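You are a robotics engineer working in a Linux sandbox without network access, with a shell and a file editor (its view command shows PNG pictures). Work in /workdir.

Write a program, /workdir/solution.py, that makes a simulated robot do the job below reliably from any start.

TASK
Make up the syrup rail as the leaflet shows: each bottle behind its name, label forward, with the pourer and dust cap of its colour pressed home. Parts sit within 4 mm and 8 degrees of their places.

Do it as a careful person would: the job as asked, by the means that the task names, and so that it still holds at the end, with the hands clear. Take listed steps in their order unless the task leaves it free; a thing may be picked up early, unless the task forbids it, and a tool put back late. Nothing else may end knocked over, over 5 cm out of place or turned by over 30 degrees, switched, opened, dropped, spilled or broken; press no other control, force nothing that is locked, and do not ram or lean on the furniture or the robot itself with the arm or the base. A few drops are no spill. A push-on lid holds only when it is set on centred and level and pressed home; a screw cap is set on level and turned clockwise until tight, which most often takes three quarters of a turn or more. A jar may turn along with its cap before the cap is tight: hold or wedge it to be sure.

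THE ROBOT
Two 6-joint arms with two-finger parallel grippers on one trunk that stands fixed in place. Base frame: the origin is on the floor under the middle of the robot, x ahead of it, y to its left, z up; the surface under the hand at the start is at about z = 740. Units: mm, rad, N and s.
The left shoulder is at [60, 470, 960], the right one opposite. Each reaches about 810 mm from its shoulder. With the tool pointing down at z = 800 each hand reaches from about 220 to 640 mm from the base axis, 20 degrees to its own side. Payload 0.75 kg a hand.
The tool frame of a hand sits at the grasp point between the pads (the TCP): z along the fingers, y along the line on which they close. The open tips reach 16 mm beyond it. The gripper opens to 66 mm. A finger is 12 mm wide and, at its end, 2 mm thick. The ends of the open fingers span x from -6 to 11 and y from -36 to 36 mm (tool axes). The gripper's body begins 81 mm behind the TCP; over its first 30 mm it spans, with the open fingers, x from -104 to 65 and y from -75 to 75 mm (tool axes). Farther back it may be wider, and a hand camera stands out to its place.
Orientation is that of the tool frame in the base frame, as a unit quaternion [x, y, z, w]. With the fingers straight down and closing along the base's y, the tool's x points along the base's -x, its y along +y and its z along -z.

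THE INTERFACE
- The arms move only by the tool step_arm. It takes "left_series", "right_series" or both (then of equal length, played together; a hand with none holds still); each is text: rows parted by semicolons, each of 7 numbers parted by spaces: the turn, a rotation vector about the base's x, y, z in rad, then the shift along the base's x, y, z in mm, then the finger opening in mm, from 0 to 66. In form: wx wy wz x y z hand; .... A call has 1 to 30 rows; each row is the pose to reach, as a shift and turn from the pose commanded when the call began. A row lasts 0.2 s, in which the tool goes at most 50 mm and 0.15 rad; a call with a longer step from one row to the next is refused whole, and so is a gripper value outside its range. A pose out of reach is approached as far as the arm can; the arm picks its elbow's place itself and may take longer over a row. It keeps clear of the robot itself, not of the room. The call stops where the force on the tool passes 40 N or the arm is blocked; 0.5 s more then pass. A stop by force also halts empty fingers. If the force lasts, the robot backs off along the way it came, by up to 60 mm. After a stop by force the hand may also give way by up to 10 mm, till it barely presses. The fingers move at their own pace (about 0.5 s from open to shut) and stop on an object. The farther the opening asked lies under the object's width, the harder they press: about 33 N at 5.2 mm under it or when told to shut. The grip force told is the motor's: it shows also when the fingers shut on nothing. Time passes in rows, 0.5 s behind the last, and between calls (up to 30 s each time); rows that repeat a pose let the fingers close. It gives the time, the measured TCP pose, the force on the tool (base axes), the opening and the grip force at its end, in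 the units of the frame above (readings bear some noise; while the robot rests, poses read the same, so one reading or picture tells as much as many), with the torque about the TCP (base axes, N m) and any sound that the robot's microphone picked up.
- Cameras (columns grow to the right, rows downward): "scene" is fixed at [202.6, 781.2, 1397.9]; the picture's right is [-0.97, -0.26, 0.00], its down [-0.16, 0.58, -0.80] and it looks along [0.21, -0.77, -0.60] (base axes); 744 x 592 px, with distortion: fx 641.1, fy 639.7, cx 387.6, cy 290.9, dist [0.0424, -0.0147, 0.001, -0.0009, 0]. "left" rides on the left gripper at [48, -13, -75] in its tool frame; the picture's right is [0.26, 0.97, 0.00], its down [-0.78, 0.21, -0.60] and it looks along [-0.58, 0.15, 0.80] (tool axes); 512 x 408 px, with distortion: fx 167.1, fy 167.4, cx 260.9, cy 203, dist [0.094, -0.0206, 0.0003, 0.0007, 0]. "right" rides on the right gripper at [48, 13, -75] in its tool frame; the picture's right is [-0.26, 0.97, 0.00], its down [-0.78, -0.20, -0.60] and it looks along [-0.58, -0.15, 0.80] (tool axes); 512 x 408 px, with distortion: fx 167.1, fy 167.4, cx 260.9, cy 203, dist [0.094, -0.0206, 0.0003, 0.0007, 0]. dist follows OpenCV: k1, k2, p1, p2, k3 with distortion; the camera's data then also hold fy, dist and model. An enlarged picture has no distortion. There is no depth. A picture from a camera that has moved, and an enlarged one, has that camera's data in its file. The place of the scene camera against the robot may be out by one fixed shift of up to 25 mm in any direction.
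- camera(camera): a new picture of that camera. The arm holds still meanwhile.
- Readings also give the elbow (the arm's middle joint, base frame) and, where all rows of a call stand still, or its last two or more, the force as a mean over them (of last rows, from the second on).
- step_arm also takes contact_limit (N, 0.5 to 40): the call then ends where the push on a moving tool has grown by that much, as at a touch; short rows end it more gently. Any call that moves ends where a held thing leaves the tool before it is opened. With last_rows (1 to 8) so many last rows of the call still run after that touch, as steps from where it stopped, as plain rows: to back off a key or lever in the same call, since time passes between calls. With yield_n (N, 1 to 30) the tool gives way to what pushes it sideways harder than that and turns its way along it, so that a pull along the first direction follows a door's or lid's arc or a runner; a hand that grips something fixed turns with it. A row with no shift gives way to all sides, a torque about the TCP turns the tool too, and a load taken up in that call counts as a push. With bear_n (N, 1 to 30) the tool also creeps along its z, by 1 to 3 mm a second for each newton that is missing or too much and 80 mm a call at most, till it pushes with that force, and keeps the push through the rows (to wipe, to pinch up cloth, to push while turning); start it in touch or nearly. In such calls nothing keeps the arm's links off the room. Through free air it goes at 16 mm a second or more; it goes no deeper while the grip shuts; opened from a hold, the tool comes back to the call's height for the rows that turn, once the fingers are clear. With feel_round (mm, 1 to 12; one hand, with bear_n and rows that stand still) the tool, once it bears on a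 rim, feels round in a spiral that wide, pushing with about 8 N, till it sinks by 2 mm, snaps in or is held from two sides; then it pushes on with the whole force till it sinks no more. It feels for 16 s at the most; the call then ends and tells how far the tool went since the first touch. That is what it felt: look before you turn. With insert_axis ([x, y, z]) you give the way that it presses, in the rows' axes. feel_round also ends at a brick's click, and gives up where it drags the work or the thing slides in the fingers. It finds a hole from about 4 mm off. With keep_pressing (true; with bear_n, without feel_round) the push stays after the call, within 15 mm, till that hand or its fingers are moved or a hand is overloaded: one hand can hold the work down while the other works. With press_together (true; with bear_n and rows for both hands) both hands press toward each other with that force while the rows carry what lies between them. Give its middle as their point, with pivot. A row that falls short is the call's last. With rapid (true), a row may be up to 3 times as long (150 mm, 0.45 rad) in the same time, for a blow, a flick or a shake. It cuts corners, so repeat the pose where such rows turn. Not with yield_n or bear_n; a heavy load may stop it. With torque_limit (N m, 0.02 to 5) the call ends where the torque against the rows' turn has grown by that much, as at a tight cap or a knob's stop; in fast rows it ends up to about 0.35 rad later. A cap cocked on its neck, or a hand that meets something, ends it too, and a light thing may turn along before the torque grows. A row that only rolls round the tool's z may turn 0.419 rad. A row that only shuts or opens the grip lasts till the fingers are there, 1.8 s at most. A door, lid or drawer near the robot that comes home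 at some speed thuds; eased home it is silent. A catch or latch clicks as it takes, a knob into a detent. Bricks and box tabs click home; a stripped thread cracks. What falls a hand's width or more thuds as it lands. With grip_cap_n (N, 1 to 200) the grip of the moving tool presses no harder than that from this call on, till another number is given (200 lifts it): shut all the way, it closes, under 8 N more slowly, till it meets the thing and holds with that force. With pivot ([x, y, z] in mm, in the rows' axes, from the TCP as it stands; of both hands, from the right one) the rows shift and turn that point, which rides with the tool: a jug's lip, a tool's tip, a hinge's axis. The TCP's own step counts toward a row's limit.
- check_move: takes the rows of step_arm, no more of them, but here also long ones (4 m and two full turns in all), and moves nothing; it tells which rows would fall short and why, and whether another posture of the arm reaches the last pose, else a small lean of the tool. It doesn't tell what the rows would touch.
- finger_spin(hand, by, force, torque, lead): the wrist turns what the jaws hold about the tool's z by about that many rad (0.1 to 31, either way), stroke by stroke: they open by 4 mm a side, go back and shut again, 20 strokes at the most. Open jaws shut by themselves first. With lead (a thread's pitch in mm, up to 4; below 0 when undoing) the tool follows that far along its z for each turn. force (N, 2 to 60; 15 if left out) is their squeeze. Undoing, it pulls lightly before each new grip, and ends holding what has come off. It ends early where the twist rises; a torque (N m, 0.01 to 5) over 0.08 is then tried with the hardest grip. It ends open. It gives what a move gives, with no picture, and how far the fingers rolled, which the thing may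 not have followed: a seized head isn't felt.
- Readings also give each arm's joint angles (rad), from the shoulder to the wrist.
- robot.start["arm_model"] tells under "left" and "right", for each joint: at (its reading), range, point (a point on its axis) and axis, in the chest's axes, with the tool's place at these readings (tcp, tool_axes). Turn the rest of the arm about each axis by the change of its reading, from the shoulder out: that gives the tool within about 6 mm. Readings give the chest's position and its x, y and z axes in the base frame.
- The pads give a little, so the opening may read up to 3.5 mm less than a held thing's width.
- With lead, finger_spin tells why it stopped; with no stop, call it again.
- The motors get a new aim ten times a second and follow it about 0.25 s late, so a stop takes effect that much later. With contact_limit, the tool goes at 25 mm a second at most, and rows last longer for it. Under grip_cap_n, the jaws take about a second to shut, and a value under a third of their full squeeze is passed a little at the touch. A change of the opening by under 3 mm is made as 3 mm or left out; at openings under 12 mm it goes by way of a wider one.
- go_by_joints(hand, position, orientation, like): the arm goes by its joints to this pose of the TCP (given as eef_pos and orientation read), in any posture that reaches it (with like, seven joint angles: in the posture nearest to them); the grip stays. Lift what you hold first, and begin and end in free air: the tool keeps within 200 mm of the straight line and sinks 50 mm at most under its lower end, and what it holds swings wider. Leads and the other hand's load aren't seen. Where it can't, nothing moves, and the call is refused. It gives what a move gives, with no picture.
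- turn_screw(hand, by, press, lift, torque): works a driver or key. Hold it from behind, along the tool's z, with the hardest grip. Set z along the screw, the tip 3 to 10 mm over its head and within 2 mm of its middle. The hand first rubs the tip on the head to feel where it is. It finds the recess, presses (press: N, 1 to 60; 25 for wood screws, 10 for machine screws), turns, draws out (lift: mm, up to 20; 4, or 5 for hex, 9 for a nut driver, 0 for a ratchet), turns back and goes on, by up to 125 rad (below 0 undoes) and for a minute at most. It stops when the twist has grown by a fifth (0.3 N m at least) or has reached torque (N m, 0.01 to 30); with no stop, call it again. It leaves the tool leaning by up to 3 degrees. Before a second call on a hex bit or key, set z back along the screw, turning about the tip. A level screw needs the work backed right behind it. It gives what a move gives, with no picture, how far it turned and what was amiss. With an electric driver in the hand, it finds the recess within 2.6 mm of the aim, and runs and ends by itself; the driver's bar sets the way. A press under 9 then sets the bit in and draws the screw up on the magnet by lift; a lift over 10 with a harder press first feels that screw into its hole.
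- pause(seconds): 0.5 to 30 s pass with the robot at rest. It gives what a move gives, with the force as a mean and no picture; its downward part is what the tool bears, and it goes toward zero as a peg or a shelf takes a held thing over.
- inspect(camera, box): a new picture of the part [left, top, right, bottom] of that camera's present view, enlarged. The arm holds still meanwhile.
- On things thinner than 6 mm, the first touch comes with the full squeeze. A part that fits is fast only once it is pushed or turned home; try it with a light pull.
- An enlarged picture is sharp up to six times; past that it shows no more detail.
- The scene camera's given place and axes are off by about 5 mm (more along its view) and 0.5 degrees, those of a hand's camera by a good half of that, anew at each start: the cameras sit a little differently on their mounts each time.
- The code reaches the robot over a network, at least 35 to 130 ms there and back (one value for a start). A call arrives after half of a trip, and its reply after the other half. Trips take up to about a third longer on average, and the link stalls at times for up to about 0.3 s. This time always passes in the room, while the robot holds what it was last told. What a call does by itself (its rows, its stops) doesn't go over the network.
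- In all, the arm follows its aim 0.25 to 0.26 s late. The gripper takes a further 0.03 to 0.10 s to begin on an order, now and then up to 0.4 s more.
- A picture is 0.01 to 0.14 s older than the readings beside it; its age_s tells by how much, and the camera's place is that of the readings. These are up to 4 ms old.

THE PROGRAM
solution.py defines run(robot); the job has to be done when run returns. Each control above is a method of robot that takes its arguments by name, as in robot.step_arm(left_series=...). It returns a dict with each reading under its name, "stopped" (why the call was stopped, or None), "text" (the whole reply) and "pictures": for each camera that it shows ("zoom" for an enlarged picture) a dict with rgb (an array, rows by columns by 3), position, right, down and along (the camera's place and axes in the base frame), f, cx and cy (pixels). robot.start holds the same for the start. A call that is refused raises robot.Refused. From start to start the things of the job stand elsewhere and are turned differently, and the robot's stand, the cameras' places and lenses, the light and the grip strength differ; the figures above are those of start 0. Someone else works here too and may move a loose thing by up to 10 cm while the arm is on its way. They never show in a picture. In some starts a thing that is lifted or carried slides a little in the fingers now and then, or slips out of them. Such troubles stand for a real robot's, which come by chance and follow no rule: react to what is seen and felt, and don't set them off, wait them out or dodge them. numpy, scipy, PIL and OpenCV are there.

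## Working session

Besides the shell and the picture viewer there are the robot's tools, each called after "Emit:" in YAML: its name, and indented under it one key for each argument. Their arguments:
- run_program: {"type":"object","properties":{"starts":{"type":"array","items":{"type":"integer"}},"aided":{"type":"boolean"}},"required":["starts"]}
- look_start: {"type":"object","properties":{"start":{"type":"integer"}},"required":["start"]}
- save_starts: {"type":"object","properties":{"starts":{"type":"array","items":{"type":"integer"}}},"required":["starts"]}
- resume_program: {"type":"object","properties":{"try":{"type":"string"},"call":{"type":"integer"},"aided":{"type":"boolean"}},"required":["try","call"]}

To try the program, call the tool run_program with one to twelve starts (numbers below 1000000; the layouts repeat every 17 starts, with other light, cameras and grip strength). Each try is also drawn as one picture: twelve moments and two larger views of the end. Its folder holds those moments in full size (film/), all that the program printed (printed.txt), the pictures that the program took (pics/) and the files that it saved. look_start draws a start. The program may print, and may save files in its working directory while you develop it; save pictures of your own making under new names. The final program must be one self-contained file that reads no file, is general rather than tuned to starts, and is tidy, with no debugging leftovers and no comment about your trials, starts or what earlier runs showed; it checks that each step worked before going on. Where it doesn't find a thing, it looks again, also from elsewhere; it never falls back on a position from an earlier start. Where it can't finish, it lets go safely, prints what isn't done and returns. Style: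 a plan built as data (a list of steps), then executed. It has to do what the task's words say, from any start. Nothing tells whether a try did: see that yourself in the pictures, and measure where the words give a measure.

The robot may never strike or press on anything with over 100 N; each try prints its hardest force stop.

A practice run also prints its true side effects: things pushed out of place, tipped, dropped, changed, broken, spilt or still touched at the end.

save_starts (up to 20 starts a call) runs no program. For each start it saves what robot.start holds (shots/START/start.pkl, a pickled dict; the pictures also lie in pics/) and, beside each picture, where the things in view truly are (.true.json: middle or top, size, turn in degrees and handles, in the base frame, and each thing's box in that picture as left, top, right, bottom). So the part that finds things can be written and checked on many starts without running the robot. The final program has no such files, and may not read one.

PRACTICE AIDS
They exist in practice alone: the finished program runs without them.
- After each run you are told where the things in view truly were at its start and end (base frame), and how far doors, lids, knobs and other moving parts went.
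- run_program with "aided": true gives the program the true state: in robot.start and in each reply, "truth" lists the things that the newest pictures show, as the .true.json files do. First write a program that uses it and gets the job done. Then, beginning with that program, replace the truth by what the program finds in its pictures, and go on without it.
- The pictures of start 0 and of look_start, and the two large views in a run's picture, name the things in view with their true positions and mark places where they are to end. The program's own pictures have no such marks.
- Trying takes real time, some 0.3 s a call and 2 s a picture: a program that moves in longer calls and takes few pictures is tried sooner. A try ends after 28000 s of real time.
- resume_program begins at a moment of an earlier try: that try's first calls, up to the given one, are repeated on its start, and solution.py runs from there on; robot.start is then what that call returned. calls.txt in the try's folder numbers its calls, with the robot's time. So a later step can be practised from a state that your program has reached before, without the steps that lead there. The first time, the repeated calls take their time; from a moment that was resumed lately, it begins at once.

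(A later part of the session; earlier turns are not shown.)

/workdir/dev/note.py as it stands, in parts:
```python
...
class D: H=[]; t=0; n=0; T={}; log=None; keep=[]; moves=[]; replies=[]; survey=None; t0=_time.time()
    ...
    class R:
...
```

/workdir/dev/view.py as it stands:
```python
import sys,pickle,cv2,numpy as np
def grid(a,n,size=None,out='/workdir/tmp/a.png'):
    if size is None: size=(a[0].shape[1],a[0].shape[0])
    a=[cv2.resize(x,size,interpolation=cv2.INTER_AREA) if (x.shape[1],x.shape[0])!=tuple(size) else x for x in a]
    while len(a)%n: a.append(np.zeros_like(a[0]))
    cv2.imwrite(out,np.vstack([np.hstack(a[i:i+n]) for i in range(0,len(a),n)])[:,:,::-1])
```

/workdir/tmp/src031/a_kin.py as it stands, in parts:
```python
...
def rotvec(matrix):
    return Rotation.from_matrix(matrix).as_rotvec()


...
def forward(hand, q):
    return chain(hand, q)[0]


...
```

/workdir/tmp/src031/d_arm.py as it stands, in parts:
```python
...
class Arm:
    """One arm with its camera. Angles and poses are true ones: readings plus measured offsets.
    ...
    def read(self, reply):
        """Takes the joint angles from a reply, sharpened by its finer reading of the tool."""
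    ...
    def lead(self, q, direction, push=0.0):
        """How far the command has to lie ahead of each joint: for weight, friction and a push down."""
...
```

Emit:
run_program:
  starts: [51,52,53,56,58,59,60,63]
  aided: true

```text
start 51: the program ran to its end; ended at 1478 s after 815 calls; force stops 0; side effects: none; picture: runs/032_start51/film.png
truly, at the start (base frame, mm): bottle rail middle [503.0, 85.0, 756.0], turned -95.0 degrees; mint bottle middle [489.0, -303.0, 810.0], turned 22.0 degrees; honey bottle middle [581.0, 351.0, 810.0], turned -153.0 degrees; berry bottle middle [626.0, -230.0, 810.0], turned -98.0 degrees; violet bottle middle [474.0, 462.0, 810.0], turned -86.0 degrees; orgeat bottle middle [454.0, 326.0, 810.0], turned 103.0 degrees; green pourer middle [340.0, -170.0, 779.0], turned -91.0 degrees; green dust cap middle [366.0, 260.0, 756.0], turned -95.0 degrees; yellow pourer middle [343.0, -20.0, 779.0], turned -91.0 degrees; yellow dust cap middle [325.0, 330.0, 756.0], turned -94.0 degrees; red pourer middle [339.0, -220.0, 779.0], turned -91.0 degrees; red dust cap middle [390.0, 52.0, 748.0], turned 13.0 degrees; purple pourer middle [342.0, -70.0, 779.0], turned -91.0 degrees; purple dust cap middle [383.0, 298.0, 756.0], turned -94.0 degrees; blue pourer middle [341.0, -120.0, 779.0], turned -91.0 degrees; blue dust cap middle [344.0, 200.0, 756.0], turned -88.0 degrees
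truly, at the end (base frame, mm): bottle rail middle [503.0, 85.0, 756.0], turned -95.0 degrees; mint bottle middle [516.0, 233.0, 820.0], turned -94.0 degrees; honey bottle middle [510.0, 159.0, 820.0], turned -96.0 degrees; berry bottle middle [503.0, 85.0, 820.0], turned -93.0 degrees; violet bottle middle [497.0, 12.0, 820.0], turned -95.0 degrees; orgeat bottle middle [491.0, -62.0, 820.0], turned -96.0 degrees; yellow pourer middle [510.0, 159.0, 904.0], turned -65.0 degrees; yellow dust cap middle [510.0, 159.0, 926.0], turned -173.0 degrees; red pourer middle [503.0, 85.0, 904.0], turned 11.0 degrees; red dust cap middle [503.0, 85.0, 926.0], turned 161.0 degrees; purple pourer middle [497.0, 12.0, 904.0], turned -76.0 degrees; purple dust cap middle [497.0, 12.0, 926.0], turned 6.0 degrees; blue pourer middle [491.0, -62.0, 904.0], turned 25.0 degrees; blue dust cap middle [491.0, -62.0, 926.0], turned 142.0 degrees; ring arm middle [381.0, -770.0, 753.0], turned -170.0 degrees
Done: find the rail and measure the arms
Trouble: dropped.
Done: stand each bottle behind its name
Trouble: dropped.
Done: press the pourers into the bottles
Trouble: dropped.
Done: press the dust caps onto the pourers
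Done: look the rail over
Done: take the hands clear

start 52: the program ran to its end; ended at 1657 s after 918 calls; force stops 0; side effects: none; picture: runs/032_start52/film.png
truly, at the start (base frame, mm): bottle rail middle [572.0, -42.0, 756.0], turned -76.0 degrees; mint bottle middle [664.0, -423.0, 810.0], turned -43.0 degrees; honey bottle middle [693.0, 209.0, 810.0], turned -144.0 degrees; berry bottle middle [529.0, -310.0, 810.0], turned -130.0 degrees; violet bottle middle [582.0, 288.0, 810.0], turned -111.0 degrees; orgeat bottle middle [575.0, 205.0, 810.0], turned -91.0 degrees; green pourer middle [407.0, -295.0, 779.0], turned -90.0 degrees; green dust cap middle [517.0, 198.0, 756.0], turned -67.0 degrees; yellow pourer middle [404.0, -69.0, 753.0], turned -132.0 degrees; yellow dust cap middle [470.0, 307.0, 756.0], turned -63.0 degrees; red pourer middle [407.0, -345.0, 779.0], turned -90.0 degrees; red dust cap middle [380.0, 12.0, 748.0], turned -156.0 degrees; purple pourer middle [406.0, -195.0, 779.0], turned -90.0 degrees; purple dust cap middle [446.0, 239.0, 756.0], turned -89.0 degrees; blue pourer middle [407.0, -245.0, 779.0], turned -90.0 degrees; blue dust cap middle [436.0, 110.0, 756.0], turned -111.0 degrees
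truly, at the end (base frame, mm): bottle rail middle [572.0, -42.0, 756.0], turned -76.0 degrees; mint bottle middle [535.0, 101.0, 820.0], turned -77.0 degrees; honey bottle middle [554.0, 29.0, 820.0], turned -76.0 degrees; berry bottle middle [572.0, -43.0, 820.0], turned -74.0 degrees; violet bottle middle [590.0, -114.0, 820.0], turned -78.0 degrees; orgeat bottle middle [608.0, -185.0, 820.0], turned -77.0 degrees; green pourer middle [535.0, 101.0, 904.0], turned 31.0 degrees; green dust cap middle [535.0, 101.0, 926.0], turned -38.0 degrees; yellow pourer middle [554.0, 29.0, 904.0], turned -152.0 degrees; yellow dust cap middle [554.0, 29.0, 926.0], turned 40.0 degrees; red pourer middle [572.0, -43.0, 904.0], turned -163.0 degrees; red dust cap middle [572.0, -43.0, 926.0], turned 179.0 degrees; purple pourer middle [590.0, -114.0, 904.0], turned 28.0 degrees; purple dust cap middle [590.0, -114.0, 926.0], turned -123.0 degrees; blue pourer middle [608.0, -185.0, 904.0], turned 20.0 degrees; blue dust cap middle [608.0, -185.0, 926.0], turned -142.0 degrees
Done: find the rail and measure the arms
Trouble: dropped.
Trying another place, because the violet bottle does not go into its place.
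Trying another place, because no clear way was found.
Done: stand each bottle behind its name
Trouble: dropped.
Done: press the pourers into the bottles
Trouble: dropped.
Done: press the dust caps onto the pourers
Done: look the rail over
Done: take the hands clear

start 53: the program ran to its end; ended at 1391 s after 788 calls; force stops 0; side effects: none; picture: runs/032_start53/film.png
truly, at the start (base frame, mm): bottle rail middle [538.0, -28.0, 756.0], turned -85.0 degrees; mint bottle middle [454.0, -421.0, 810.0], turned -11.0 degrees; honey bottle middle [595.0, 218.0, 810.0], turned -39.0 degrees; berry bottle middle [672.0, -301.0, 810.0], turned -125.0 degrees; violet bottle middle [433.0, 332.0, 810.0], turned -90.0 degrees; orgeat bottle middle [501.0, 254.0, 810.0], turned -4.0 degrees; green pourer middle [389.0, -235.0, 779.0], turned -95.0 degrees; green dust cap middle [449.0, 80.0, 756.0], turned -93.0 degrees; yellow pourer middle [402.0, -85.0, 779.0], turned -95.0 degrees; yellow dust cap middle [407.0, 279.0, 756.0], turned -83.0 degrees; red pourer middle [384.0, -284.0, 779.0], turned -95.0 degrees; red dust cap middle [429.0, -3.0, 756.0], turned -89.0 degrees; purple pourer middle [398.0, -135.0, 779.0], turned -95.0 degrees; purple dust cap middle [428.0, 210.0, 748.0], turned -111.0 degrees; blue pourer middle [393.0, -185.0, 779.0], turned -95.0 degrees; blue dust cap middle [438.0, 137.0, 756.0], turned -124.0 degrees
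truly, at the end (base frame, mm): bottle rail middle [538.0, -28.0, 756.0], turned -85.0 degrees; mint bottle middle [526.0, 120.0, 820.0], turned -85.0 degrees; honey bottle middle [533.0, 45.0, 820.0], turned -85.0 degrees; berry bottle middle [539.0, -27.0, 820.0], turned -87.0 degrees; violet bottle middle [545.0, -101.0, 820.0], turned -84.0 degrees; orgeat bottle middle [551.0, -175.0, 820.0], turned -87.0 degrees; green pourer middle [526.0, 120.0, 904.0], turned -55.0 degrees; green dust cap middle [526.0, 120.0, 926.0], turned -133.0 degrees; yellow pourer middle [533.0, 45.0, 904.0], turned -70.0 degrees; yellow dust cap middle [533.0, 45.0, 926.0], turned 7.0 degrees; red pourer middle [539.0, -27.0, 904.0], turned 155.0 degrees; red dust cap middle [539.0, -27.0, 926.0], turned -51.0 degrees; purple pourer middle [545.0, -101.0, 904.0], turned 170.0 degrees; purple dust cap middle [545.0, -101.0, 926.0], turned 152.0 degrees; blue pourer middle [551.0, -175.0, 904.0], turned -127.0 degrees; blue dust cap middle [551.0, -175.0, 926.0], turned -120.0 degrees
Done: find the rail and measure the arms
Trouble: dropped.
Done: stand each bottle behind its name
Trouble: dropped.
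Done: press the pourers into the bottles
Trouble: dropped.
Done: press the dust caps onto the pourers
Done: look the rail over
Done: take the hands clear

start 56: the program ran to its end; ended at 2575 s after 1311 calls; force stops 0; side effects: none; picture: runs/032_start56/film.png
truly, at the start (base frame, mm): bottle rail middle [486.0, 63.0, 756.0], turned -93.0 degrees; mint bottle middle [476.0, -306.0, 810.0], turned 14.0 degrees; honey bottle middle [588.0, 360.0, 810.0], turned -153.0 degrees; berry bottle middle [653.0, -214.0, 810.0], turned -146.0 degrees; violet bottle middle [396.0, 436.0, 810.0], turned -63.0 degrees; orgeat bottle middle [509.0, 308.0, 810.0], turned -96.0 degrees; green pourer middle [377.0, -76.0, 779.0], turned -90.0 degrees; green dust cap middle [411.0, 342.0, 748.0], turned -172.0 degrees; yellow pourer middle [378.0, 74.0, 779.0], turned -90.0 degrees; yellow dust cap middle [477.0, 394.0, 748.0], turned 28.0 degrees; red pourer middle [377.0, -126.0, 779.0], turned -90.0 degrees; red dust cap middle [348.0, 150.0, 756.0], turned -91.0 degrees; purple pourer middle [378.0, 24.0, 779.0], turned -90.0 degrees; purple dust cap middle [339.0, 288.0, 756.0], turned -118.0 degrees; blue pourer middle [378.0, -26.0, 779.0], turned -90.0 degrees; blue dust cap middle [406.0, 248.0, 748.0], turned -58.0 degrees
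truly, at the end (base frame, mm): bottle rail middle [487.0, 62.0, 756.0], turned -93.0 degrees; mint bottle middle [496.0, 210.0, 820.0], turned -89.0 degrees; honey bottle middle [493.0, 135.0, 820.0], turned -92.0 degrees; berry bottle middle [487.0, 62.0, 820.0], turned -92.0 degrees; violet bottle middle [482.0, -13.0, 820.0], turned -93.0 degrees; orgeat bottle middle [479.0, -86.0, 820.0], turned -93.0 degrees; green pourer middle [496.0, 210.0, 904.0], turned -58.0 degrees; green dust cap middle [496.0, 210.0, 926.0], turned 89.0 degrees; yellow pourer middle [493.0, 135.0, 904.0], turned -73.0 degrees; yellow dust cap middle [493.0, 135.0, 926.0], turned -149.0 degrees; red pourer middle [487.0, 62.0, 904.0], turned -33.0 degrees; red dust cap middle [487.0, 62.0, 926.0], turned -100.0 degrees; purple pourer middle [482.0, -13.0, 904.0], turned -62.0 degrees; purple dust cap middle [482.0, -13.0, 926.0], turned -29.0 degrees; blue pourer middle [479.0, -86.0, 904.0], turned -124.0 degrees; blue dust cap middle [479.0, -86.0, 926.0], turned 163.0 degrees
Done: find the rail and measure the arms
Trouble: the left arm stopped: stopped in row 6 (left hand): the held thing left the tool; the commanded pose is now the measured one.
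Trouble: dropped.
Trouble: the right arm stopped: stopped in row 13 (right hand): the held thing left the tool; the commanded pose is now the measured one.
Trouble: no way was found to take the mint bottle.
Trouble: no way was found to take the mint bottle.
Trouble: the mint bottle is not where it was.
Trying another place, because the mint bottle does not go into its place.
Done: stand each bottle behind its name
Trouble: dropped.
Done: press the pourers into the bottles
Trouble: dropped.
Trouble: the left arm stopped: it fell short.
Trying another place, because the green dust cap does not go into its place.
Trouble: the green dust cap was missed.
Trying another place, because the blue dust cap does not go into its place.
Trying another place, because the left arm stopped: it fell short.
Done: press the dust caps onto the pourers
Giving up: a bottle could not be found, reached or seated.
Not done: look the rail over
Not in place: mint bottle

start 58: the program ran to its end; ended at 1528 s after 832 calls; force stops 0; side effects: none; picture: runs/032_start58/film.png
truly, at the start (base frame, mm): bottle rail middle [522.0, -15.0, 756.0], turned -81.0 degrees; mint bottle middle [478.0, -378.0, 810.0], turned -57.0 degrees; honey bottle middle [565.0, 242.0, 810.0], turned -149.0 degrees; berry bottle middle [696.0, -268.0, 810.0], turned -95.0 degrees; violet bottle middle [552.0, 345.0, 810.0], turned -146.0 degrees; orgeat bottle middle [457.0, 245.0, 810.0], turned -92.0 degrees; green pourer middle [389.0, -295.0, 779.0], turned -92.0 degrees; green dust cap middle [410.0, 163.0, 748.0], turned 6.0 degrees; yellow pourer middle [395.0, -145.0, 779.0], turned -92.0 degrees; yellow dust cap middle [338.0, 250.0, 756.0], turned -74.0 degrees; red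 pourer middle [387.0, -345.0, 779.0], turned -92.0 degrees; red dust cap middle [393.0, -43.0, 748.0], turned -98.0 degrees; purple pourer middle [393.0, -195.0, 779.0], turned -92.0 degrees; purple dust cap middle [395.0, 245.0, 756.0], turned -111.0 degrees; blue pourer middle [391.0, -245.0, 779.0], turned -92.0 degrees; blue dust cap middle [355.0, 4.0, 756.0], turned -75.0 degrees
truly, at the end (base frame, mm): bottle rail middle [522.0, -15.0, 756.0], turned -81.0 degrees; mint bottle middle [499.0, 132.0, 820.0], turned -81.0 degrees; honey bottle middle [510.0, 58.0, 820.0], turned -81.0 degrees; berry bottle middle [522.0, -15.0, 820.0], turned -80.0 degrees; violet bottle middle [533.0, -87.0, 820.0], turned -79.0 degrees; orgeat bottle middle [545.0, -162.0, 820.0], turned -82.0 degrees; green pourer middle [499.0, 132.0, 904.0], turned 41.0 degrees; green dust cap middle [499.0, 132.0, 926.0], turned 83.0 degrees; yellow pourer middle [510.0, 58.0, 904.0], turned 10.0 degrees; yellow dust cap middle [510.0, 58.0, 926.0], turned -168.0 degrees; red pourer middle [522.0, -15.0, 904.0], turned 175.0 degrees; red dust cap middle [522.0, -15.0, 926.0], turned 178.0 degrees; purple pourer middle [533.0, -87.0, 904.0], turned 40.0 degrees; purple dust cap middle [533.0, -87.0, 926.0], turned -12.0 degrees; blue pourer middle [545.0, -162.0, 904.0], turned -128.0 degrees; blue dust cap middle [545.0, -162.0, 926.0], turned -89.0 degrees
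Done: find the rail and measure the arms
Trouble: dropped.
Trying another place, because no clear way was found.
Trying another place, because no clear way was found.
Trying another place, because no clear way was found.
Done: stand each bottle behind its name
Trouble: dropped.
Done: press the pourers into the bottles
Trouble: dropped.
Done: press the dust caps onto the pourers
Done: look the rail over
Done: take the hands clear

start 59: the program ran to its end; ended at 1716 s after 924 calls; force stops 0; side effects: none; picture: runs/032_start59/film.png
truly, at the start (base frame, mm): bottle rail middle [516.0, -143.0, 756.0], turned -87.0 degrees; mint bottle middle [523.0, -475.0, 810.0], turned -85.0 degrees; honey bottle middle [688.0, 113.0, 810.0], turned -97.0 degrees; berry bottle middle [616.0, -424.0, 810.0], turned -36.0 degrees; violet bottle middle [567.0, 236.0, 810.0], turned -78.0 degrees; orgeat bottle middle [606.0, 123.0, 810.0], turned -72.0 degrees; green pourer middle [411.0, -398.0, 779.0], turned -84.0 degrees; green dust cap middle [498.0, 109.0, 748.0], turned 45.0 degrees; yellow pourer middle [396.0, -248.0, 779.0], turned -84.0 degrees; yellow dust cap middle [466.0, 184.0, 748.0], turned 33.0 degrees; red pourer middle [416.0, -447.0, 779.0], turned -84.0 degrees; red dust cap middle [375.0, -72.0, 756.0], turned -78.0 degrees; purple pourer middle [401.0, -298.0, 779.0], turned -84.0 degrees; purple dust cap middle [437.0, 105.0, 756.0], turned -79.0 degrees; blue pourer middle [406.0, -348.0, 779.0], turned -84.0 degrees; blue dust cap middle [433.0, -127.0, 756.0], turned -71.0 degrees
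truly, at the end (base frame, mm): bottle rail middle [516.0, -143.0, 756.0], turned -87.0 degrees; mint bottle middle [509.0, 5.0, 820.0], turned -86.0 degrees; honey bottle middle [512.0, -70.0, 820.0], turned -88.0 degrees; berry bottle middle [516.0, -143.0, 820.0], turned -87.0 degrees; violet bottle middle [520.0, -218.0, 820.0], turned -87.0 degrees; orgeat bottle middle [523.0, -290.0, 820.0], turned -89.0 degrees; green pourer middle [509.0, 5.0, 904.0], turned 19.0 degrees; green dust cap middle [509.0, 5.0, 926.0], turned 89.0 degrees; yellow pourer middle [512.0, -70.0, 904.0], turned 47.0 degrees; yellow dust cap middle [512.0, -70.0, 926.0], turned 149.0 degrees; red pourer middle [516.0, -143.0, 904.0], turned -103.0 degrees; red dust cap middle [516.0, -143.0, 926.0], turned -91.0 degrees; purple pourer middle [520.0, -218.0, 904.0], turned 48.0 degrees; pourer block middle [404.0, -348.0, 749.0], turned -84.0 degrees; rubber seal middle [455.0, 665.0, 755.0], turned -90.0 degrees
Done: find the rail and measure the arms
Trouble: dropped.
Done: stand each bottle behind its name
Trouble: dropped.
Done: press the pourers into the bottles
Trouble: dropped.
Giving up: a dust cap could not be found, reached or seated.
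Not done: press the dust caps onto the pourers; look the rail over
Not in place: blue dust cap

start 60: the program ran to its end; ended at 1516 s after 843 calls; force stops 0; side effects: none; picture: runs/032_start60/film.png
truly, at the start (base frame, mm): bottle rail middle [591.0, -103.0, 756.0], turned -94.0 degrees; mint bottle middle [579.0, -443.0, 810.0], turned 143.0 degrees; honey bottle middle [582.0, 164.0, 810.0], turned -38.0 degrees; berry bottle middle [656.0, -352.0, 810.0], turned -130.0 degrees; violet bottle middle [569.0, 256.0, 810.0], turned 77.0 degrees; orgeat bottle middle [494.0, 80.0, 810.0], turned 171.0 degrees; green pourer middle [445.0, -261.0, 779.0], turned -108.0 degrees; green dust cap middle [459.0, 1.0, 748.0], turned -59.0 degrees; yellow pourer middle [491.0, -118.0, 779.0], turned -108.0 degrees; yellow dust cap middle [457.0, 265.0, 756.0], turned -74.0 degrees; red pourer middle [429.0, -308.0, 779.0], turned -108.0 degrees; red dust cap middle [405.0, -48.0, 748.0], turned -174.0 degrees; purple pourer middle [475.0, -166.0, 779.0], turned -108.0 degrees; purple dust cap middle [401.0, 190.0, 756.0], turned -102.0 degrees; blue pourer middle [460.0, -213.0, 779.0], turned -108.0 degrees; blue dust cap middle [451.0, -46.0, 756.0], turned -79.0 degrees
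truly, at the end (base frame, mm): bottle rail middle [591.0, -103.0, 756.0], turned -94.0 degrees; mint bottle middle [600.0, 44.0, 820.0], turned -94.0 degrees; honey bottle middle [595.0, -29.0, 820.0], turned -94.0 degrees; berry bottle middle [591.0, -102.0, 820.0], turned -94.0 degrees; violet bottle middle [587.0, -177.0, 820.0], turned -93.0 degrees; orgeat bottle middle [582.0, -250.0, 820.0], turned -93.0 degrees; green pourer middle [600.0, 44.0, 904.0], turned -19.0 degrees; green dust cap middle [600.0, 44.0, 926.0], turned -170.0 degrees; yellow pourer middle [595.0, -29.0, 904.0], turned -79.0 degrees; yellow dust cap middle [595.0, -29.0, 926.0], turned -17.0 degrees; red pourer middle [591.0, -102.0, 904.0], turned 177.0 degrees; red dust cap middle [591.0, -102.0, 926.0], turned 172.0 degrees; purple pourer middle [587.0, -177.0, 904.0], turned 114.0 degrees; purple dust cap middle [587.0, -177.0, 926.0], turned -120.0 degrees; blue pourer middle [582.0, -250.0, 904.0], turned -139.0 degrees; blue dust cap middle [582.0, -250.0, 926.0], turned -82.0 degrees
Done: find the rail and measure the arms
Trouble: dropped.
Done: stand each bottle behind its name
Trouble: dropped.
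Done: press the pourers into the bottles
Trouble: dropped.
Done: press the dust caps onto the pourers
Trouble: no way was found to take the honey bottle.
Trouble: no way was found to take the honey bottle.
Done: look the rail over
Done: take the hands clear

start 63: the program ran to its end; ended at 1542 s after 838 calls; force stops 0; side effects: none; picture: runs/032_start63/film.png
truly, at the start (base frame, mm): bottle rail middle [534.0, -101.0, 756.0], turned -98.0 degrees; mint bottle middle [601.0, -474.0, 810.0], turned -57.0 degrees; honey bottle middle [564.0, 171.0, 810.0], turned -130.0 degrees; berry bottle middle [588.0, -385.0, 810.0], turned -110.0 degrees; violet bottle middle [411.0, 303.0, 810.0], turned -41.0 degrees; orgeat bottle middle [453.0, 216.0, 810.0], turned 64.0 degrees; green pourer middle [373.0, -342.0, 779.0], turned -76.0 degrees; green dust cap middle [339.0, 96.0, 756.0], turned -97.0 degrees; yellow pourer middle [364.0, -91.0, 753.0], turned 159.0 degrees; yellow dust cap middle [341.0, 198.0, 756.0], turned -117.0 degrees; red pourer middle [385.0, -390.0, 779.0], turned -76.0 degrees; red dust cap middle [429.0, 45.0, 748.0], turned -22.0 degrees; purple pourer middle [350.0, -245.0, 779.0], turned -76.0 degrees; purple dust cap middle [471.0, 123.0, 756.0], turned -75.0 degrees; blue pourer middle [362.0, -293.0, 779.0], turned -76.0 degrees; blue dust cap middle [433.0, -12.0, 748.0], turned -157.0 degrees
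truly, at the end (base frame, mm): bottle rail middle [534.0, -101.0, 756.0], turned -98.0 degrees; mint bottle middle [554.0, 44.0, 820.0], turned -98.0 degrees; honey bottle middle [544.0, -27.0, 820.0], turned -99.0 degrees; berry bottle middle [534.0, -102.0, 820.0], turned -100.0 degrees; violet bottle middle [524.0, -175.0, 820.0], turned -98.0 degrees; orgeat bottle middle [513.0, -247.0, 820.0], turned -100.0 degrees; green pourer middle [554.0, 44.0, 904.0], turned 67.0 degrees; green dust cap middle [554.0, 44.0, 926.0], turned 2.0 degrees; yellow pourer middle [544.0, -27.0, 904.0], turned -173.0 degrees; yellow dust cap middle [544.0, -27.0, 926.0], turned 16.0 degrees; red pourer middle [534.0, -102.0, 904.0], turned -133.0 degrees; red dust cap middle [534.0, -102.0, 926.0], turned 137.0 degrees; purple pourer middle [524.0, -175.0, 904.0], turned 50.0 degrees; purple dust cap middle [524.0, -175.0, 926.0], turned -129.0 degrees; blue pourer middle [513.0, -247.0, 904.0], turned 36.0 degrees; blue dust cap middle [513.0, -247.0, 926.0], turned -71.0 degrees
Done: find the rail and measure the arms
Trouble: dropped.
Trouble: the violet bottle is not where it was.
Trouble: the violet bottle is not where it was.
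Trouble: this is not where it was: violet bottle.
Trouble: the violet bottle is not where it was.
Done: stand each bottle behind its name
Trouble: dropped.
Done: press the pourers into the bottles
Trouble: dropped.
Done: press the dust caps onto the pourers
Done: look the rail over
Done: take the hands clear
```

```bash
cd /workdir; python3 dev/verdict.py 032; echo; dev/lg 032_start59 -A14 "DROP blueC" ; echo; dev/lg 032_start60 -B12 -A14 "^[0-9]+ LEG honeyB.* inf" | head -50
```

```text
032_start51 yaw [1, -1, 2, 0, -1] ok snaps 10 legs 23 enterfail 3 slid 0 gone 0 trouble 3 [('1478', '2162')]
032_start52 yaw [-1, 0, 2, -2, -1] ok snaps 10 legs 26 enterfail 6 slid 1 gone 0 trouble 5 [('1657', '2330')]
032_start53 yaw [0, 0, -2, 1, -2] ok snaps 10 legs 25 enterfail 3 slid 1 gone 0 trouble 3 [('1391', '1949')]
032_start56 yaw [4, 1, 1, 0, 0] ok snaps 10 legs 32 enterfail 28 slid 1 gone 0 trouble 14 [('2574', '3410')]
032_start58 yaw [0, 0, 1, 2, -1] ok snaps 10 legs 24 enterfail 2 slid 3 gone 0 trouble 6 [('1528', '2277')]
032_start59 yaw [1, -1, 0, 0, -2] BAD blue dust cap:22 snaps 9 legs 22 enterfail 0 slid 0 gone 0 trouble 3 [('1716', '2249')]
032_start60 yaw [0, 0, 0, 1, 1] ok snaps 10 legs 26 enterfail 3 slid 0 gone 0 trouble 5 [('1516', '2127')]
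032_start63 yaw [0, -1, -2, 0, -2] ok snaps 10 legs 27 enterfail 1 slid 0 gone 1 trouble 7 [('1542', '2158')]

1056 DROP blueC 
1056 FELL ([530.0, -299.0, 945.0], 42) 
1056 TROUBLE dropped 
1062 again blueC 0.27 0 #137
1085 identify blueC -1.0 2 #138
1088 identify blueC -1.0 2 #139
1090 identify blueC -1.0 2 #140
1092 identify blueC -1.0 2 #141
1146 identify blueC -1.0 2 #142
1149 identify blueC -0.07 2 #143
1155 identify blueC -1.0 2 #144
1156 identify blueC -1.0 2 #145
1215 identify blueC -1.0 2 #146
1225 identify blueC -1.0 2 #147
1236 identify blueC -1.0 2 #148

1418 sits redP 0.93 0.97 [-0.2 0.4 0.2] True #185
1418 sits redC 0.99 0.99 [0.4 -0.3 0.3] True #186
1422 rest violetB 0.75 0.83 [2. 0.2 2.1] #187
1422 label 72 [1. 1.6 180.] 
1422 stands violetB 2.9 0.9 1.6 
1422 sits purpleP 0.9 0.75 [0.4 0.4 -0.1] True #188
1422 sits purpleC 0.94 1.0 [0.6 -0.3 0.4] True #189
1434 rest orgeatB 0.9 0.59 [-2.9 -1.1 0.9] #190
1434 label 76 [0. 2.1 180.] 
1434 stands orgeatB 2.0 -0.6 2.1 
1434 sits blueP 1.0 1.0 [-0. -0.1 -0.3] True #191
1434 sits blueC 1.0 0.94 [0.3 -0.2 0.3] True #192
1434 LEG honeyB left 0.5 inf 
1434 TROUBLE no way was found to take the honeyB 
1437 again honeyB 0.89 0 #193
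1440 rest mintB 0.71 0.62 [-0.3 0. -0.2] #194
1440 label 78 [0.5 1.6 180.] 
1440 stands mintB 0.5 -0.1 1.6 
1440 sits greenP 0.77 1.0 [0.4 -1. 1.7] True #195
1440 sits greenC 0.99 1.0 [0.7 0.3 0.] True #196
1453 rest honeyB 0.76 0.58 [-2.8 0.8 1.5] #197
1453 label 75 [-4.1 1.6 180.] 
1453 stands honeyB 4.6 -4.1 1.6 
1453 sits yellowP 0.89 0.79 [-0.4 0.4 -0.] True #198
1453 sits yellowC 1.0 0.96 [0.4 -0.4 0.1] True #199
1456 rest berryB 0.73 0.59 [-0.8 0.2 -1.1] #200
1456 label 74 [-0. 1.1 180.] 
--
1456 sits redP 0.92 0.76 [-0.3 0.2 -0.1] True #201
1456 sits redC 1.0 0.96 [0.4 -0.2 0.2] True #202
1459 rest violetB 0.76 0.84 [-0.2 0.2 0.3] #203
1459 label 72 [-0. 1.6 180.] 
1459 stands violetB 3.1 0.9 1.6 
1459 sits purpleP 0.93 0.73 [0.4 0.3 -0.2] True #204
1459 sits purpleC 0.94 1.0 [0.6 -0.4 0.4] True #205
1472 rest orgeatB 0.85 0.58 [-1.1 0.6 -0.] #206
1472 label 77 [-0. 2.1 180.] 
1472 stands orgeatB 2.9 -0.6 2.1 
1472 sits blueP 1.0 0.96 [-0.1 -0. -0.4] True #207
1472 sits blueC 1.0 0.94 [0.2 -0.2 0.4] True #208
1472 LEG honeyB left 0.5 inf 
1472 TROUBLE no way was found to take the honeyB 
1475 again honeyB 0.88 0 #209
1478 rest mintB 0.79 0.65 [0. 0.2 0.7] #210
1478 label 77 [0.5 3.1 180.] 
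1489 rest mintB 0.82 0.62 [-0.5 -0. 1.4] #211
1489 label 73 [-1.5 1.6 3.1] 
1489 stands mintB 2.3 -1.1 1.6 
1489 sits greenP 0.9 0.84 [-0.5 -0.1 0.3] True #212
1489 sits greenC 0.82 0.94 [0.5 -0.2 0.2] True #213
```

```bash
cd /workdir && dev/lg 032_start58 -B7 -A3 "no clear way" | grep -v label | head -30; echo; dev/lg 032_start52 -B4 -A3 "no clear way"| grep -v label; echo;  dev/lg 032_start56 -B5 -A1 "fell short" | grep -v label; dev/lg 032_start56 "stands mint|LEG mint"
```

```text
558 rest honeyB 0.89 0.69 [-0. -0. 0.2] #62
562 grip honeyB left 1.0 24.8 [-0.2 0.3 -1.4] 
564 held honeyB 0.97 0.44 [14.5 0.1 14.8] [1.1 -2.1 0.] SLID #63
564 stop table [564. 248. 740.] 1.0 
564 TROUBLE no clear way was found 
583 held honeyB 0.92 0.44 [14.5 0.2 14.8] [-0. -0.1 0.] #64
583 stop table [600. 260. 740.] 1.0 
583 TROUBLE no clear way was found 
600 held honeyB 0.9 0.44 [14.6 0.1 14.6] [0. 0.3 -0.] #65
600 stop table [528. 260. 740.] 1.0 
600 TROUBLE no clear way was found 
619 held honeyB 0.9 0.44 [15. -0.1 14.1] [0.1 0.7 -0.] #66
619 stop table [564. 284. 740.] 1.0 

620 grip violetB right -0.85 46.2 [-0.5 0.3 -0.4] 
621 held violetB 0.91 0.86 [0.8 -0.8 4.1] [0.4 -0.3 0.] #56
621 stop home [593. -113. 750.] 1.0 
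621 vantage 0.8 [32. 13. 0.] 1.0 [0. 0. 0.] hover [np.float64(1.0)] 
621 TROUBLE no clear way was found 
624 held violetB 0.89 0.86 [0.8 -0.8 4.] [-0. -0. 0.] #57
624 stop table [504. -208. 740.] 1.0 
642 held violetB 0.94 0.87 [0.8 -0.8 3.9] [0.1 0.1 -0.] #58

1790 press 14 [1.3 -0.5 0.8] [1.1 -1.5 17.6] 
1791 REPLY snap 
1791 press 17 [1. -0.2 0.1] [2.4 -3.2 22.2] snap 
1796 sits yellowC 0.89 0.7 [0.7 0.6 0.] True #184
1796 LEG greenC left 1.05 8.5 
1813 TROUBLE the left arm stopped: it fell short 
1813 LEG greenC left 1.05 8.5 
--
2408 rest blueC 1.0 1.0 [0. 1. 1.6] #247
2421 grip blueC left 1.05 14.0 [3. -0.7 1.5] 
2422 held blueC 1.0 0.61 [0. 0.1 11.5] [-0.3 0.3 -0.] #248
2422 stop home [484. -81. 909.] 1.0 
2422 vantage 0.8 [15. -37. -25.] 0.9 [0. 0. 0.] hover [np.float64(0.9)] 
2430 TROUBLE the left arm stopped: it fell short 
2432 held blueC 1.0 0.6 [0.2 0.1 11.2] [-0.1 0.4 0.] #249
184 LEG mintB right 0.5 9.6 
232 LEG mintB left 0.5 4.0 
270 LEG mintB left 0.5 4.1 
704 LEG mintB left 0.5 inf 
732 LEG mintB left 0.5 inf 
771 LEG mintB left -1.1 14.4 
839 LEG mintB left -1.1 10.3 
1102 LEG mintB left 0.5 4.3 
1229 stands mintB 3.0 0.3 1.1 
2529 stands mintB 3.0 4.8 1.6 
```

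```bash
cd /workdir && dev/lg 032_start56 "LEG|TROUBLE|TRUE|enter|FELL|grip" | sed -E 's/(enter \[[^]]*\]).*/\1/' | awk '{printf "%s; ", $0} END {print ""}' | sed 's/; \([0-9]* LEG\)/\n\1/g' | cut -c1-520 | tail -24
```

```text
651 LEG berryB right 0.75 5.7 ; 669 grip berryB right 0.75 24.1 [0.1 -0.7 -1.1] ; 697 TRUE [1. 0.] arm [0.1 -0.3] ; 699 enter [-0.2 -0.1 -8.7]
704 LEG mintB left 0.5 inf ; 704 TROUBLE no way was found to take the mintB 
732 LEG mintB left 0.5 inf ; 732 TROUBLE no way was found to take the mintB 
771 LEG mintB left -1.1 14.4 ; 810 TROUBLE the mintB is not where it was 
839 LEG mintB left -1.1 10.3 ; 891 grip mintB left -1.1 48.2 [0.7 -5.5 -0.3] ; 952 TRUE [8.3 -4.8] arm [9.3 -4.9] ; 956 enter [4.1 -0.4 -1.3]; 989 TRUE [4.3 -5.8] arm [4.9 -5.2] ; 993 enter [4.6 -1.6 0.5]; 1006 TRUE [5.3 -5.8] arm [2.2 -3.4] ; 1010 enter [3.5 -2.5 0.3]; 1022 TRUE [1.3 -2.8] arm [1.8 -3.5] ; 1026 enter [3.3 -2.7 -1.2]; 1038 TRUE [6.3 -0.8] arm [2.6 -1.2] ; 1041 enter [1.9 -2.8 -1.4]; 1049 TRUE [1.3 -3.8] arm [0. -0.4] ; 1052 enter [1.9 -2.4 -1.5]; 1054 TROUBLE the mintB does not go into its place ; 
1102 LEG mintB left 0.5 4.3 ; 1128 grip mintB left 0.5 24.5 [2.4 2.4 -0.7] ; 1146 TRUE [2.3 -0.8] arm [0.1 -1.3] ; 1150 enter [5. -8.2 0.2]; 1167 TRUE [4.3 -1.8] arm [2.6 0.3] ; 1170 enter [3.7 -4.2 1.6]; 1182 TRUE [-1.7 -0.8] arm [-1.7 2.3] ; 1186 enter [4.9 -0.9 1.7]; 1195 TRUE [5.3 -1.8] arm [0.6 -0.3] ; 1199 enter [3.5 -2.6 1.8]; 1203 TRUE [2.3 -3.8] arm [-0.5 -0.1] ; 1207 enter [3.2 -2.4 2.2]; 1218 TRUE [0.3 3.2] arm [-0.9 1.6] ; 1222 enter [0.9 -0.5 -10.5]
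1229 LEG yellowP left 0.25 4.4 ; 1250 grip yellowP left 0.25 25.2 [-0.1 -0.2 -0.2] ; 1272 TRUE [2. 0.] arm [1.2 -0.1] ; 1276 enter [2. -3.4 0.1]; 1303 FELL ([492.0, 136.0, 905.0], 0) ; 1303 TROUBLE dropped 
1309 LEG yellowP left 0.5 4.1 ; 1322 grip yellowP left 0.5 25.2 [0.2 0.1 0.] 
1331 LEG purpleP left 0.5 4.4 ; 1352 grip purpleP left 0.5 25.6 [-1.2 -0.1 -1.6] ; 1380 TRUE [-1. 1.] arm [-1.4 0.8] ; 1382 enter [0.7 -0.8 -7.2]
1394 LEG blueP right 0.25 4.4 ; 1418 grip blueP right 0.25 25.2 [-0.5 0.5 -1.3] ; 1442 TRUE [-1. 0.] arm [-0.1 -0.] ; 1444 enter [0.8 0.6 -6.]
1458 LEG greenP left 0.5 4.2 ; 1488 grip greenP left 0.5 25.2 [1. -1.5 1.7] ; 1510 TRUE [1. 0.] arm [0.5 0.1] ; 1511 enter [-0.1 -0.9 -7.1]
1524 LEG redP left 0.75 5.0 ; 1543 grip redP left 0.75 25.6 [0.1 0. -1.] ; 1572 TRUE [-1. -1.] arm [-1.6 -1.6] ; 1574 enter [-0.3 -0.5 -5.6]
1587 LEG purpleC left 0.75 6.4 ; 1613 grip purpleC left 0.75 13.7 [3.2 0.5 -2.4] ; 1642 TRUE [1. 0.] arm [0.8 0.1] ; 1644 enter [-0.3 1. -5.4]
1655 LEG redC left 0.25 6.7 ; 1677 grip redC left 0.25 13.7 [1. 0.3 -0.2] ; 1703 FELL ([487.0, 62.0, 928.0], 0) ; 1703 TROUBLE dropped 
1710 LEG redC left 0.5 6.6 ; 1723 grip redC left 0.5 14.0 [-0.5 -0. 0.] 
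1731 LEG yellowC left 1.3 7.8 ; 1756 grip yellowC left 1.3 14.0 [-0.3 -0.2 0.2] ; 1782 TRUE [-1. -2.] arm [0.3 -1.2] ; 1784 enter [-0. -0.1 -7.5]
1796 LEG greenC left 1.05 8.5 ; 1813 TROUBLE the left arm stopped: it fell short 
1813 LEG greenC left 1.05 8.5 ; 1837 grip greenC left 1.05 14.0 [0.2 -0.1 0.1] ; 1870 TRUE [-6. 0.] arm [-5.8 -1.3] ; 1874 enter [-5.2 -3.7 -0.6]; 1902 TRUE [-2. 1.] arm [-2. -0.1] ; 1905 enter [-2.8 -2.8 -1.4]; 1925 TRUE [1. 3.] arm [-0.2 -0.5] ; 1928 enter [-3. -2.4 -1.5]; 1947 TRUE [-1. -1.] arm [0.4 0.5] ; 1950 enter [-0.3 -2.5 -0.2]; 1965 TRUE [-2. 1.] arm [0.6 -0.4] ; 1968 enter [-0.2 -2.4 -0.3]; 1984 TRUE [3. -1.] arm [0.4 -0.4] ; 1987 enter [0.4 -2.4 -0.4]; 1989 TROUBLE the greenC does not go into its place
2011 LEG greenC left 0.25 5.4 ; 2035 grip greenC left 0.25 9.4 [13.6 -3.2 4.8] ; 2039 TROUBLE the greenC was missed 
2053 LEG greenC left 0.25 6.1 ; 2077 grip greenC left 0.25 11.5 [9. -1.8 0.8] ; 2106 TRUE [0. 0.] arm [1. -0.6] ; 2110 enter [3.8 -3. -0.3]; 2134 TRUE [-1. 0.] arm [-0.4 0.2] ; 2138 enter [4.8 -4.7 -0.2]; 2153 TRUE [-4. 3.] arm [-1.2 1.1] ; 2155 enter [3.3 -1.1 -7.1]
2167 LEG blueC left -1.57 12.6 ; 2196 grip blueC left -1.57 13.7 [9.7 -5.8 3.6] ; 2235 TRUE [7. 4.] arm [7.5 2.1] ; 2240 enter [6.2 5.2 -0.]; 2267 TRUE [3. -2.] arm [4.3 -2.3] ; 2271 enter [2.4 3.7 0.8]; 2292 TRUE [2. 0.] arm [0.5 1.1] ; 2295 enter [1.3 2.8 0.3]; 2318 TRUE [-2. 2.] arm [0.5 0.6] ; 2321 enter [0.6 1.7 -0.3]; 2332 TRUE [1. 3.] arm [-0.1 0.7] ; 2335 enter [0.5 0.8 -0.2]; 2353 TRUE [-2. -2.] arm [-0.1 0.2] ; 2356 enter [-0.3 -0.7 0.2]; 2358 TROUBLE the blueC does not go into its place 
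2390 LEG blueC left 1.05 7.8 ; 2421 grip blueC left 1.05 14.0 [3. -0.7 1.5] ; 2430 TROUBLE the left arm stopped: it fell short 
2455 LEG blueC left 1.05 7.9 ; 2480 grip blueC left 1.05 15.1 [-5.1 -1.3 -0.8] ; 2511 TRUE [3. 2.] arm [2.2 2.] ; 2514 enter [-1.5 0.4 -25.5]
2543 LEG violetB left 0.75 5.6 ; 2559 grip violetB left 0.75 24.5 [0.2 -0.1 0.] ; 
```

```bash
cd /workdir && OMP_NUM_THREADS=1 python3 - <<'E'
exec(open('dev/u.py').read())
np.set_printoptions(precision=1)
K=pickle.load(open('runs/032_start56/keep.pkl','rb')); M=K[2]; R=K[3]
print(K[5]['offsets']['left']*1000)
for m in M:
    if m['hand']=='left' and (2011<=m['t']<=2036 or 2180<=m['t']<=2196):
        print(round(m['t']),'q',np.round(m['got'],2).tolist(),'step',((m['goal']-m['prev'])*1e3).round(),'miss',((m['goal']-m['got'])*1e3).round(),'lead',((m['cmd']-m['goal'])*1e3).round())
for n,r in R:
    if n=='step_arm' and (1800<r['time']<1816 or 2422<r['time']<2433): print(r['time'],r['left_joint angles'],r['left_eef_pos'],r['stopped'],r['left_force'])
print(max(abs(r['left_joint angles'][2]) for n,r in R if 'left_joint angles' in r))
E
```

```text
[-22.6  -4.9   0.   30.    9.5 -30.4]
2018 q [0.35, 0.13, 1.83, 0.01, 0.81, -0.15] step [  496.  -643.   133. -1011.  -380.  2209.] miss [-19.  48. -42.  44. 105. -88.] lead [ 16. -37. -73. -59.  -0. 100.]
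2020 q [0.34, 0.37, 1.94, 0.07, 0.47, -0.23] step [ -19.  251.  104.   82. -242. -138.] miss [-10.   7.  -9.  19.  97. -59.] lead [  2.  12. -81. -29.   9.  34.]
2022 q [0.35, 0.5, 1.88, 0.04, 0.4, -0.2] step [  2.  42. -19.  -3.  11.  -8.] miss [ -4.  -2.   8.  20.  97. -58.] lead [   3.   17. -120.  -45.   31.   24.]
2025 q [0.35, 0.56, 1.86, 0.08, 0.37, -0.24] step [ -0.  21.  -5.   7.  18. -19.] miss [ -1.  -9.  11.  -5.  85. -26.] lead [  -3.   15. -114.  -17.   40.   18.]
2028 q [0.35, 0.55, 1.88, 0.06, 0.37, -0.22] step [ -0.  -4.   5.  -3.  42. -12.] miss [ -2.   3.  -6.  11.  84. -46.] lead [ -4. -30. -84. -38.  46.  13.]
2031 q [0.35, 0.56, 1.87, 0.07, 0.38, -0.23] step [ -2.   3.  -6.  11.  84. -46.] miss [ -2.  -5.   5.  -3.  79. -31.] lead [  -6.   12. -109.  -19.   51.    9.]
2034 q [0.35, 0.55, 1.88, 0.07, 0.38, -0.24] step [ -1.  -2.   2.  -2.  39. -15.] miss [ -0.   4.  -6.  -2.  75. -24.] lead [ -5. -28. -87. -33.  55.   5.]
2180 q [0.6, 0.52, 1.66, -0.06, 1.05, 2.76] step [  -7.  248. -116.    4. -188.   -7.] miss [  -4.  -56.  105.    7. -108.    1.] lead [ -18.   45. -146.   14.   93.  -54.]
2182 q [0.6, 0.6, 1.69, -0.07, 0.96, 2.78] step [ -1.   7.  44.  -0. -68.   1.] miss [  -1.  -63.  116.    5. -109.  -19.] lead [ -21.   37. -120.   14.   84.  -21.]
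2186 q [0.6, 0.62, 1.71, -0.07, 0.89, 2.77] step [ -1.  -5.  58.   1. -80.  -9.] miss [ -2. -37. 102.   5. -97.  -3.] lead [ -21.    0. -112.   18.   78.  -53.]
2189 q [0.6, 0.62, 1.71, -0.07, 0.9, 2.77] step [ -1. -18.  50.   3. -49.  -2.] miss [  -2.  -38.   99.    3. -100.   -6.] lead [ -21.   -8. -107.   19.   73.  -55.]
2192 q [0.6, 0.62, 1.72, -0.07, 0.89, 2.78] step [  -2.  -38.   99.    3. -100.   -6.] miss [ -3. -38.  92.   7. -93. -16.] lead [ -21.  -14. -103.   20.   69.  -57.]
2194 q [0.59, 0.62, 1.72, -0.06, 0.89, 2.76] step [ -3. -38.  92.   7. -93. -16.] miss [  0. -38.  89.   1. -93.   1.] lead [ -23.  -18. -100.   23.   66.  -61.]
1807.8 [0.756, -0.082, 0.0, 2.255, -0.855, 0.798, -1.19] [384.2, 312.6, 937.8] None [5.7, -8.5, -1.6]
1810.2 [0.656, -0.194, 0.0, 2.353, -0.78, 0.642, -1.808] [377.5, 331.6, 939.6] None [-2.5, 2.7, -1.7]
1813.0 [0.651, 0.251, 0.0, 2.463, -1.709, 0.429, -0.761] [382.2, 327.8, 802.4] None [0.5, 0.7, -1.2]
2422.3 [0.653, 0.415, 0.0, 2.238, -1.293, 0.447, -1.042] [412.4, 305.0, 775.7] None [-4.3, 0.2, -1.9]
2429.8 [1.145, 0.979, 0.0, 0.682, -1.114, 0.867, 1.347] [475.6, -114.0, 971.7] None [-8.4, 22.5, 0.1]
2431.5 [1.145, 0.981, 0.0, 0.644, -1.077, 0.892, 1.302] [475.4, -113.8, 981.4] None [-0.8, 2.0, 0.6]
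0.0
```

```bash
cd /workdir && cat > dev/drift.py <<'E'
exec(open('/workdir/dev/u.py').read())
def drift(run,h):
    K=pickle.load(open(f'/workdir/runs/{run}/keep.pkl','rb')); a=Arm.__new__(Arm); a.hand=h; a.learned=np.zeros((2,6)); out=[]
    for m in K[2]:
        if m['hand']==h and m['free']:
            a.load=m['load']; A=forward(h,m['aim']); B=forward(h,m['got']+a.lead(m['got'],0))
            out.append((m['t'],*(A[:3,3]-B[:3,3]),*rotvec(A[:3,:3]@B[:3,:3].T)*1e3,*m['got']))
    return np.array(out),K
if __name__=='__main__' and len(sys.argv)>2:
    o,K=drift(sys.argv[1],sys.argv[2]); st=float(sys.argv[3]) if len(sys.argv)>3 else 100; lo=float(sys.argv[4]) if len(sys.argv)>4 else 0; hi=float(sys.argv[5]) if len(sys.argv)>5 else 1e9
    for t in np.arange(lo,min(o[-1,0],hi),st):
        s=o[(o[:,0]>=t)&(o[:,0]<t+st)]
        if len(s): print(int(t),len(s),np.median(s[:,1:7],0).round().astype(int),s[-1,7:].round(2))
E
OMP_NUM_THREADS=1 python3 dev/drift.py 032_start56 left 100
```

```text
0 13 [ 0  0  3 -5  0 -2] [-0.13 -0.45  1.95  0.01  1.55 -0.13]
100 5 [ 0  0  2 -4  1 -2] [-0.12 -0.45  1.94 -0.02  1.54 -0.11]
200 17 [  1   1  12 -14 -11  -3] [ 0.54  0.31  1.7   0.02  0.63 -0.06]
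300 22 [  0   0  11 -13  -9  -3] [-0.1   0.81  1.18  0.94  1.42 -1.97]
400 23 [  1   0  12 -14 -16  -3] [ 0.18  0.26  2.01  1.05  0.49 -1.54]
500 20 [  1   1  11 -13 -10  -1] [-0.12 -0.46  1.98 -0.01  1.53 -0.11]
600 2 [  2   0  11 -14 -14  -2] [-0.11 -0.46  1.98 -0.01  1.53 -0.11]
700 9 [  1  -1  13  -4 -20   0] [ 0.89  0.64  0.79 -0.29  1.79  1.89]
800 15 [  2  -2  15  -2 -19  14] [ 0.8   0.57  2.24 -2.82  0.83 -1.96]
900 13 [ 1  0 13 20 17  5] [0.46 0.45 2.2  2.75 0.73 0.15]
1000 25 [ 2  0 13 25 10  6] [0.19 0.63 1.78 1.42 1.06 0.8 ]
1100 26 [  2   0  12   1 -21  -1] [ 0.7   0.42  1.6  -0.57  0.86  1.24]
1200 27 [  2   0  14 -19 -15  -2] [ 0.66  0.54  1.24  0.    1.12 -0.11]
1300 24 [  2   0  14 -22 -10  -4] [ 0.86  0.73  0.98 -0.02  0.92  0.02]
1400 11 [  2   0  12 -19  -9  -3] [ 0.54  0.25  1.71  0.    0.68 -0.03]
1500 22 [  2   0  13 -12 -15  -4] [ 0.16  0.59  1.85  0.59  1.22 -2.56]
1600 29 [  3   1  14 -17 -13   0] [ 0.77  0.73  0.8  -0.    1.36 -0.07]
1700 23 [  2   0  13   4 -18   1] [ 1.06  0.72  1.33 -1.39  1.46  2.07]
1800 28 [ 11  -1  11  33 -23  -6] [ 0.19  0.62  1.34  1.01  1.5  -1.97]
1900 28 [ 12  -1  11  40 -20  -9] [-0.05  0.85  1.7   1.17  1.2  -2.47]
2000 28 [13 -1 12 22 33 -9] [ 0.55  0.37  1.4  -0.03  1.05  0.01]
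2100 25 [12  0 12 22 29 -8] [ 0.59  0.62  1.62 -0.06  1.03  2.76]
2200 28 [ 13  -1  17 -24 -48   6] [ 1.07  0.74  1.41 -2.41  0.66 -0.59]
2300 22 [ 12   0  12 -17 -42   2] [ 0.52  0.45  2.06 -0.29  0.53  1.03]
2400 26 [  8   8  20  21 -44   0] [ 1.05  0.73  1.14 -0.99  0.46  1.17]
2500 18 [  8   9  35 -13 -44  28] [-0.1  -0.51  2.05 -0.04  1.53 -0.09]
```

```bash
cd /workdir && cat > tmp/t2.py <<'E'
__name__='x'
exec(open('/workdir/dev/drift.py').read())
import os,re
for d in sorted(glob.glob('/workdir/runs/0[23]*_start*')):
    if not os.path.exists(d+'/log.txt') or not os.path.exists(d+'/keep.pkl'): continue
    S=re.findall(r'^(\d+) REPLY stopped in row \d+ \((\w+) hand\): (.{25})',open(d+'/log.txt').read(),re.M)
    if not S or int(d.split('/')[-1][:3])<25: continue
    for t,h,why in S:
        t=int(t); o,K=drift(os.path.basename(d),h); R=[r for n,r in K[3] if h+'_eef_pos' in r]
        i=[k for k,r in enumerate(R) if r.get('stopped') and abs(r['time']-t)<1.1][0]
        a=o[(o[:,0]<t)][-20:]; b=o[o[:,0]>t][:30]
        print(os.path.basename(d),t,h,why[4:16],'jump',(np.median(b[:,1:7],0)-np.median(a[:,1:7],0)).round().astype(int) if len(b) else None,'next',(np.array(R[i+1][h+'_eef_pos'])-R[i][h+'_eef_pos']).round(), R[i]['stopped'][-45:] if 'force' in why else '')
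E
OMP_NUM_THREADS=1 python3 tmp/t2.py
```

```text
025_start18 198 left held thing l jump [ -1   2 -17  20  21   2] next [ 4. -3. 35.] 
025_start22 419 right held thing l jump [ -2   0 -20 -10  24   4] next [ 3.  1. 38.] 
025_start29 245 right held thing l jump [ -1  -2 -15 -24  13   0] next [-0. -0. -0.] 
025_start29 291 right held thing l jump [ -2  -1 -14 -22  18   1] next [ 0. -0.  0.] 
025_start32 485 right held thing l jump [ -2  -2 -21 -26  29  -3] next [0. 0. 0.] 
026_start26 771 right force on the jump [ -3  -1 -19 -12  12   5] next [-0. -0.  0.] ); the commanded pose is now the measured one
026_start26 1023 right held thing l jump [  1   1  -2 -13 -11  20] next [0. 0. 0.] 
026_start28 190 left held thing l jump [ -1   2 -14  26  12   4] next [-0.  0. -0.] 
028_start26 1574 left force on the jump [ 0 -1  2 -1  1 -2] next [ 1. -0.  1.] ); the commanded pose is now the measured one
028_start27 684 right force on the jump [ 0  0  2  3 -3 -2] next [0. 0. 0.] ); the commanded pose is now the measured one
029_start49 959 right force on the jump [ 1  1  7 16  2 -7] next [-0. -0.  0.] ); the commanded pose is now the measured one
029_start49 1037 left force on the jump [-1  0  5 -3 -2 -5] next [0. 0. 0.] ); the commanded pose is now the measured one
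030_start55 203 left held thing l jump [ 1 -1  4  6 -6 -1] next [-0.  0. -0.] 
030_start56 416 right held thing l jump [ 0  2 11 15 -9 -6] next [0. 0. 0.] 
030_start60 421 right force on the jump [ 2  0 10  1 -8  1] next [0. 0. 0.]  the row's line, as far along as the tool got
030_start63 415 right force on the jump [-1 -2 -1 -1  2 -4] next [-0.  0.  0.]  the row's line, as far along as the tool got
031_start56 262 left held thing l jump [  1   0   8  -8 -12  -3] next [0. 0. 0.] 
032_start56 263 left held thing l jump [  1   0   9  -8 -11   1] next [0. 0. 0.] 
032_start56 620 right held thing l jump [  0   0   9   3 -13   6] next [0. 0. 0.] 
```

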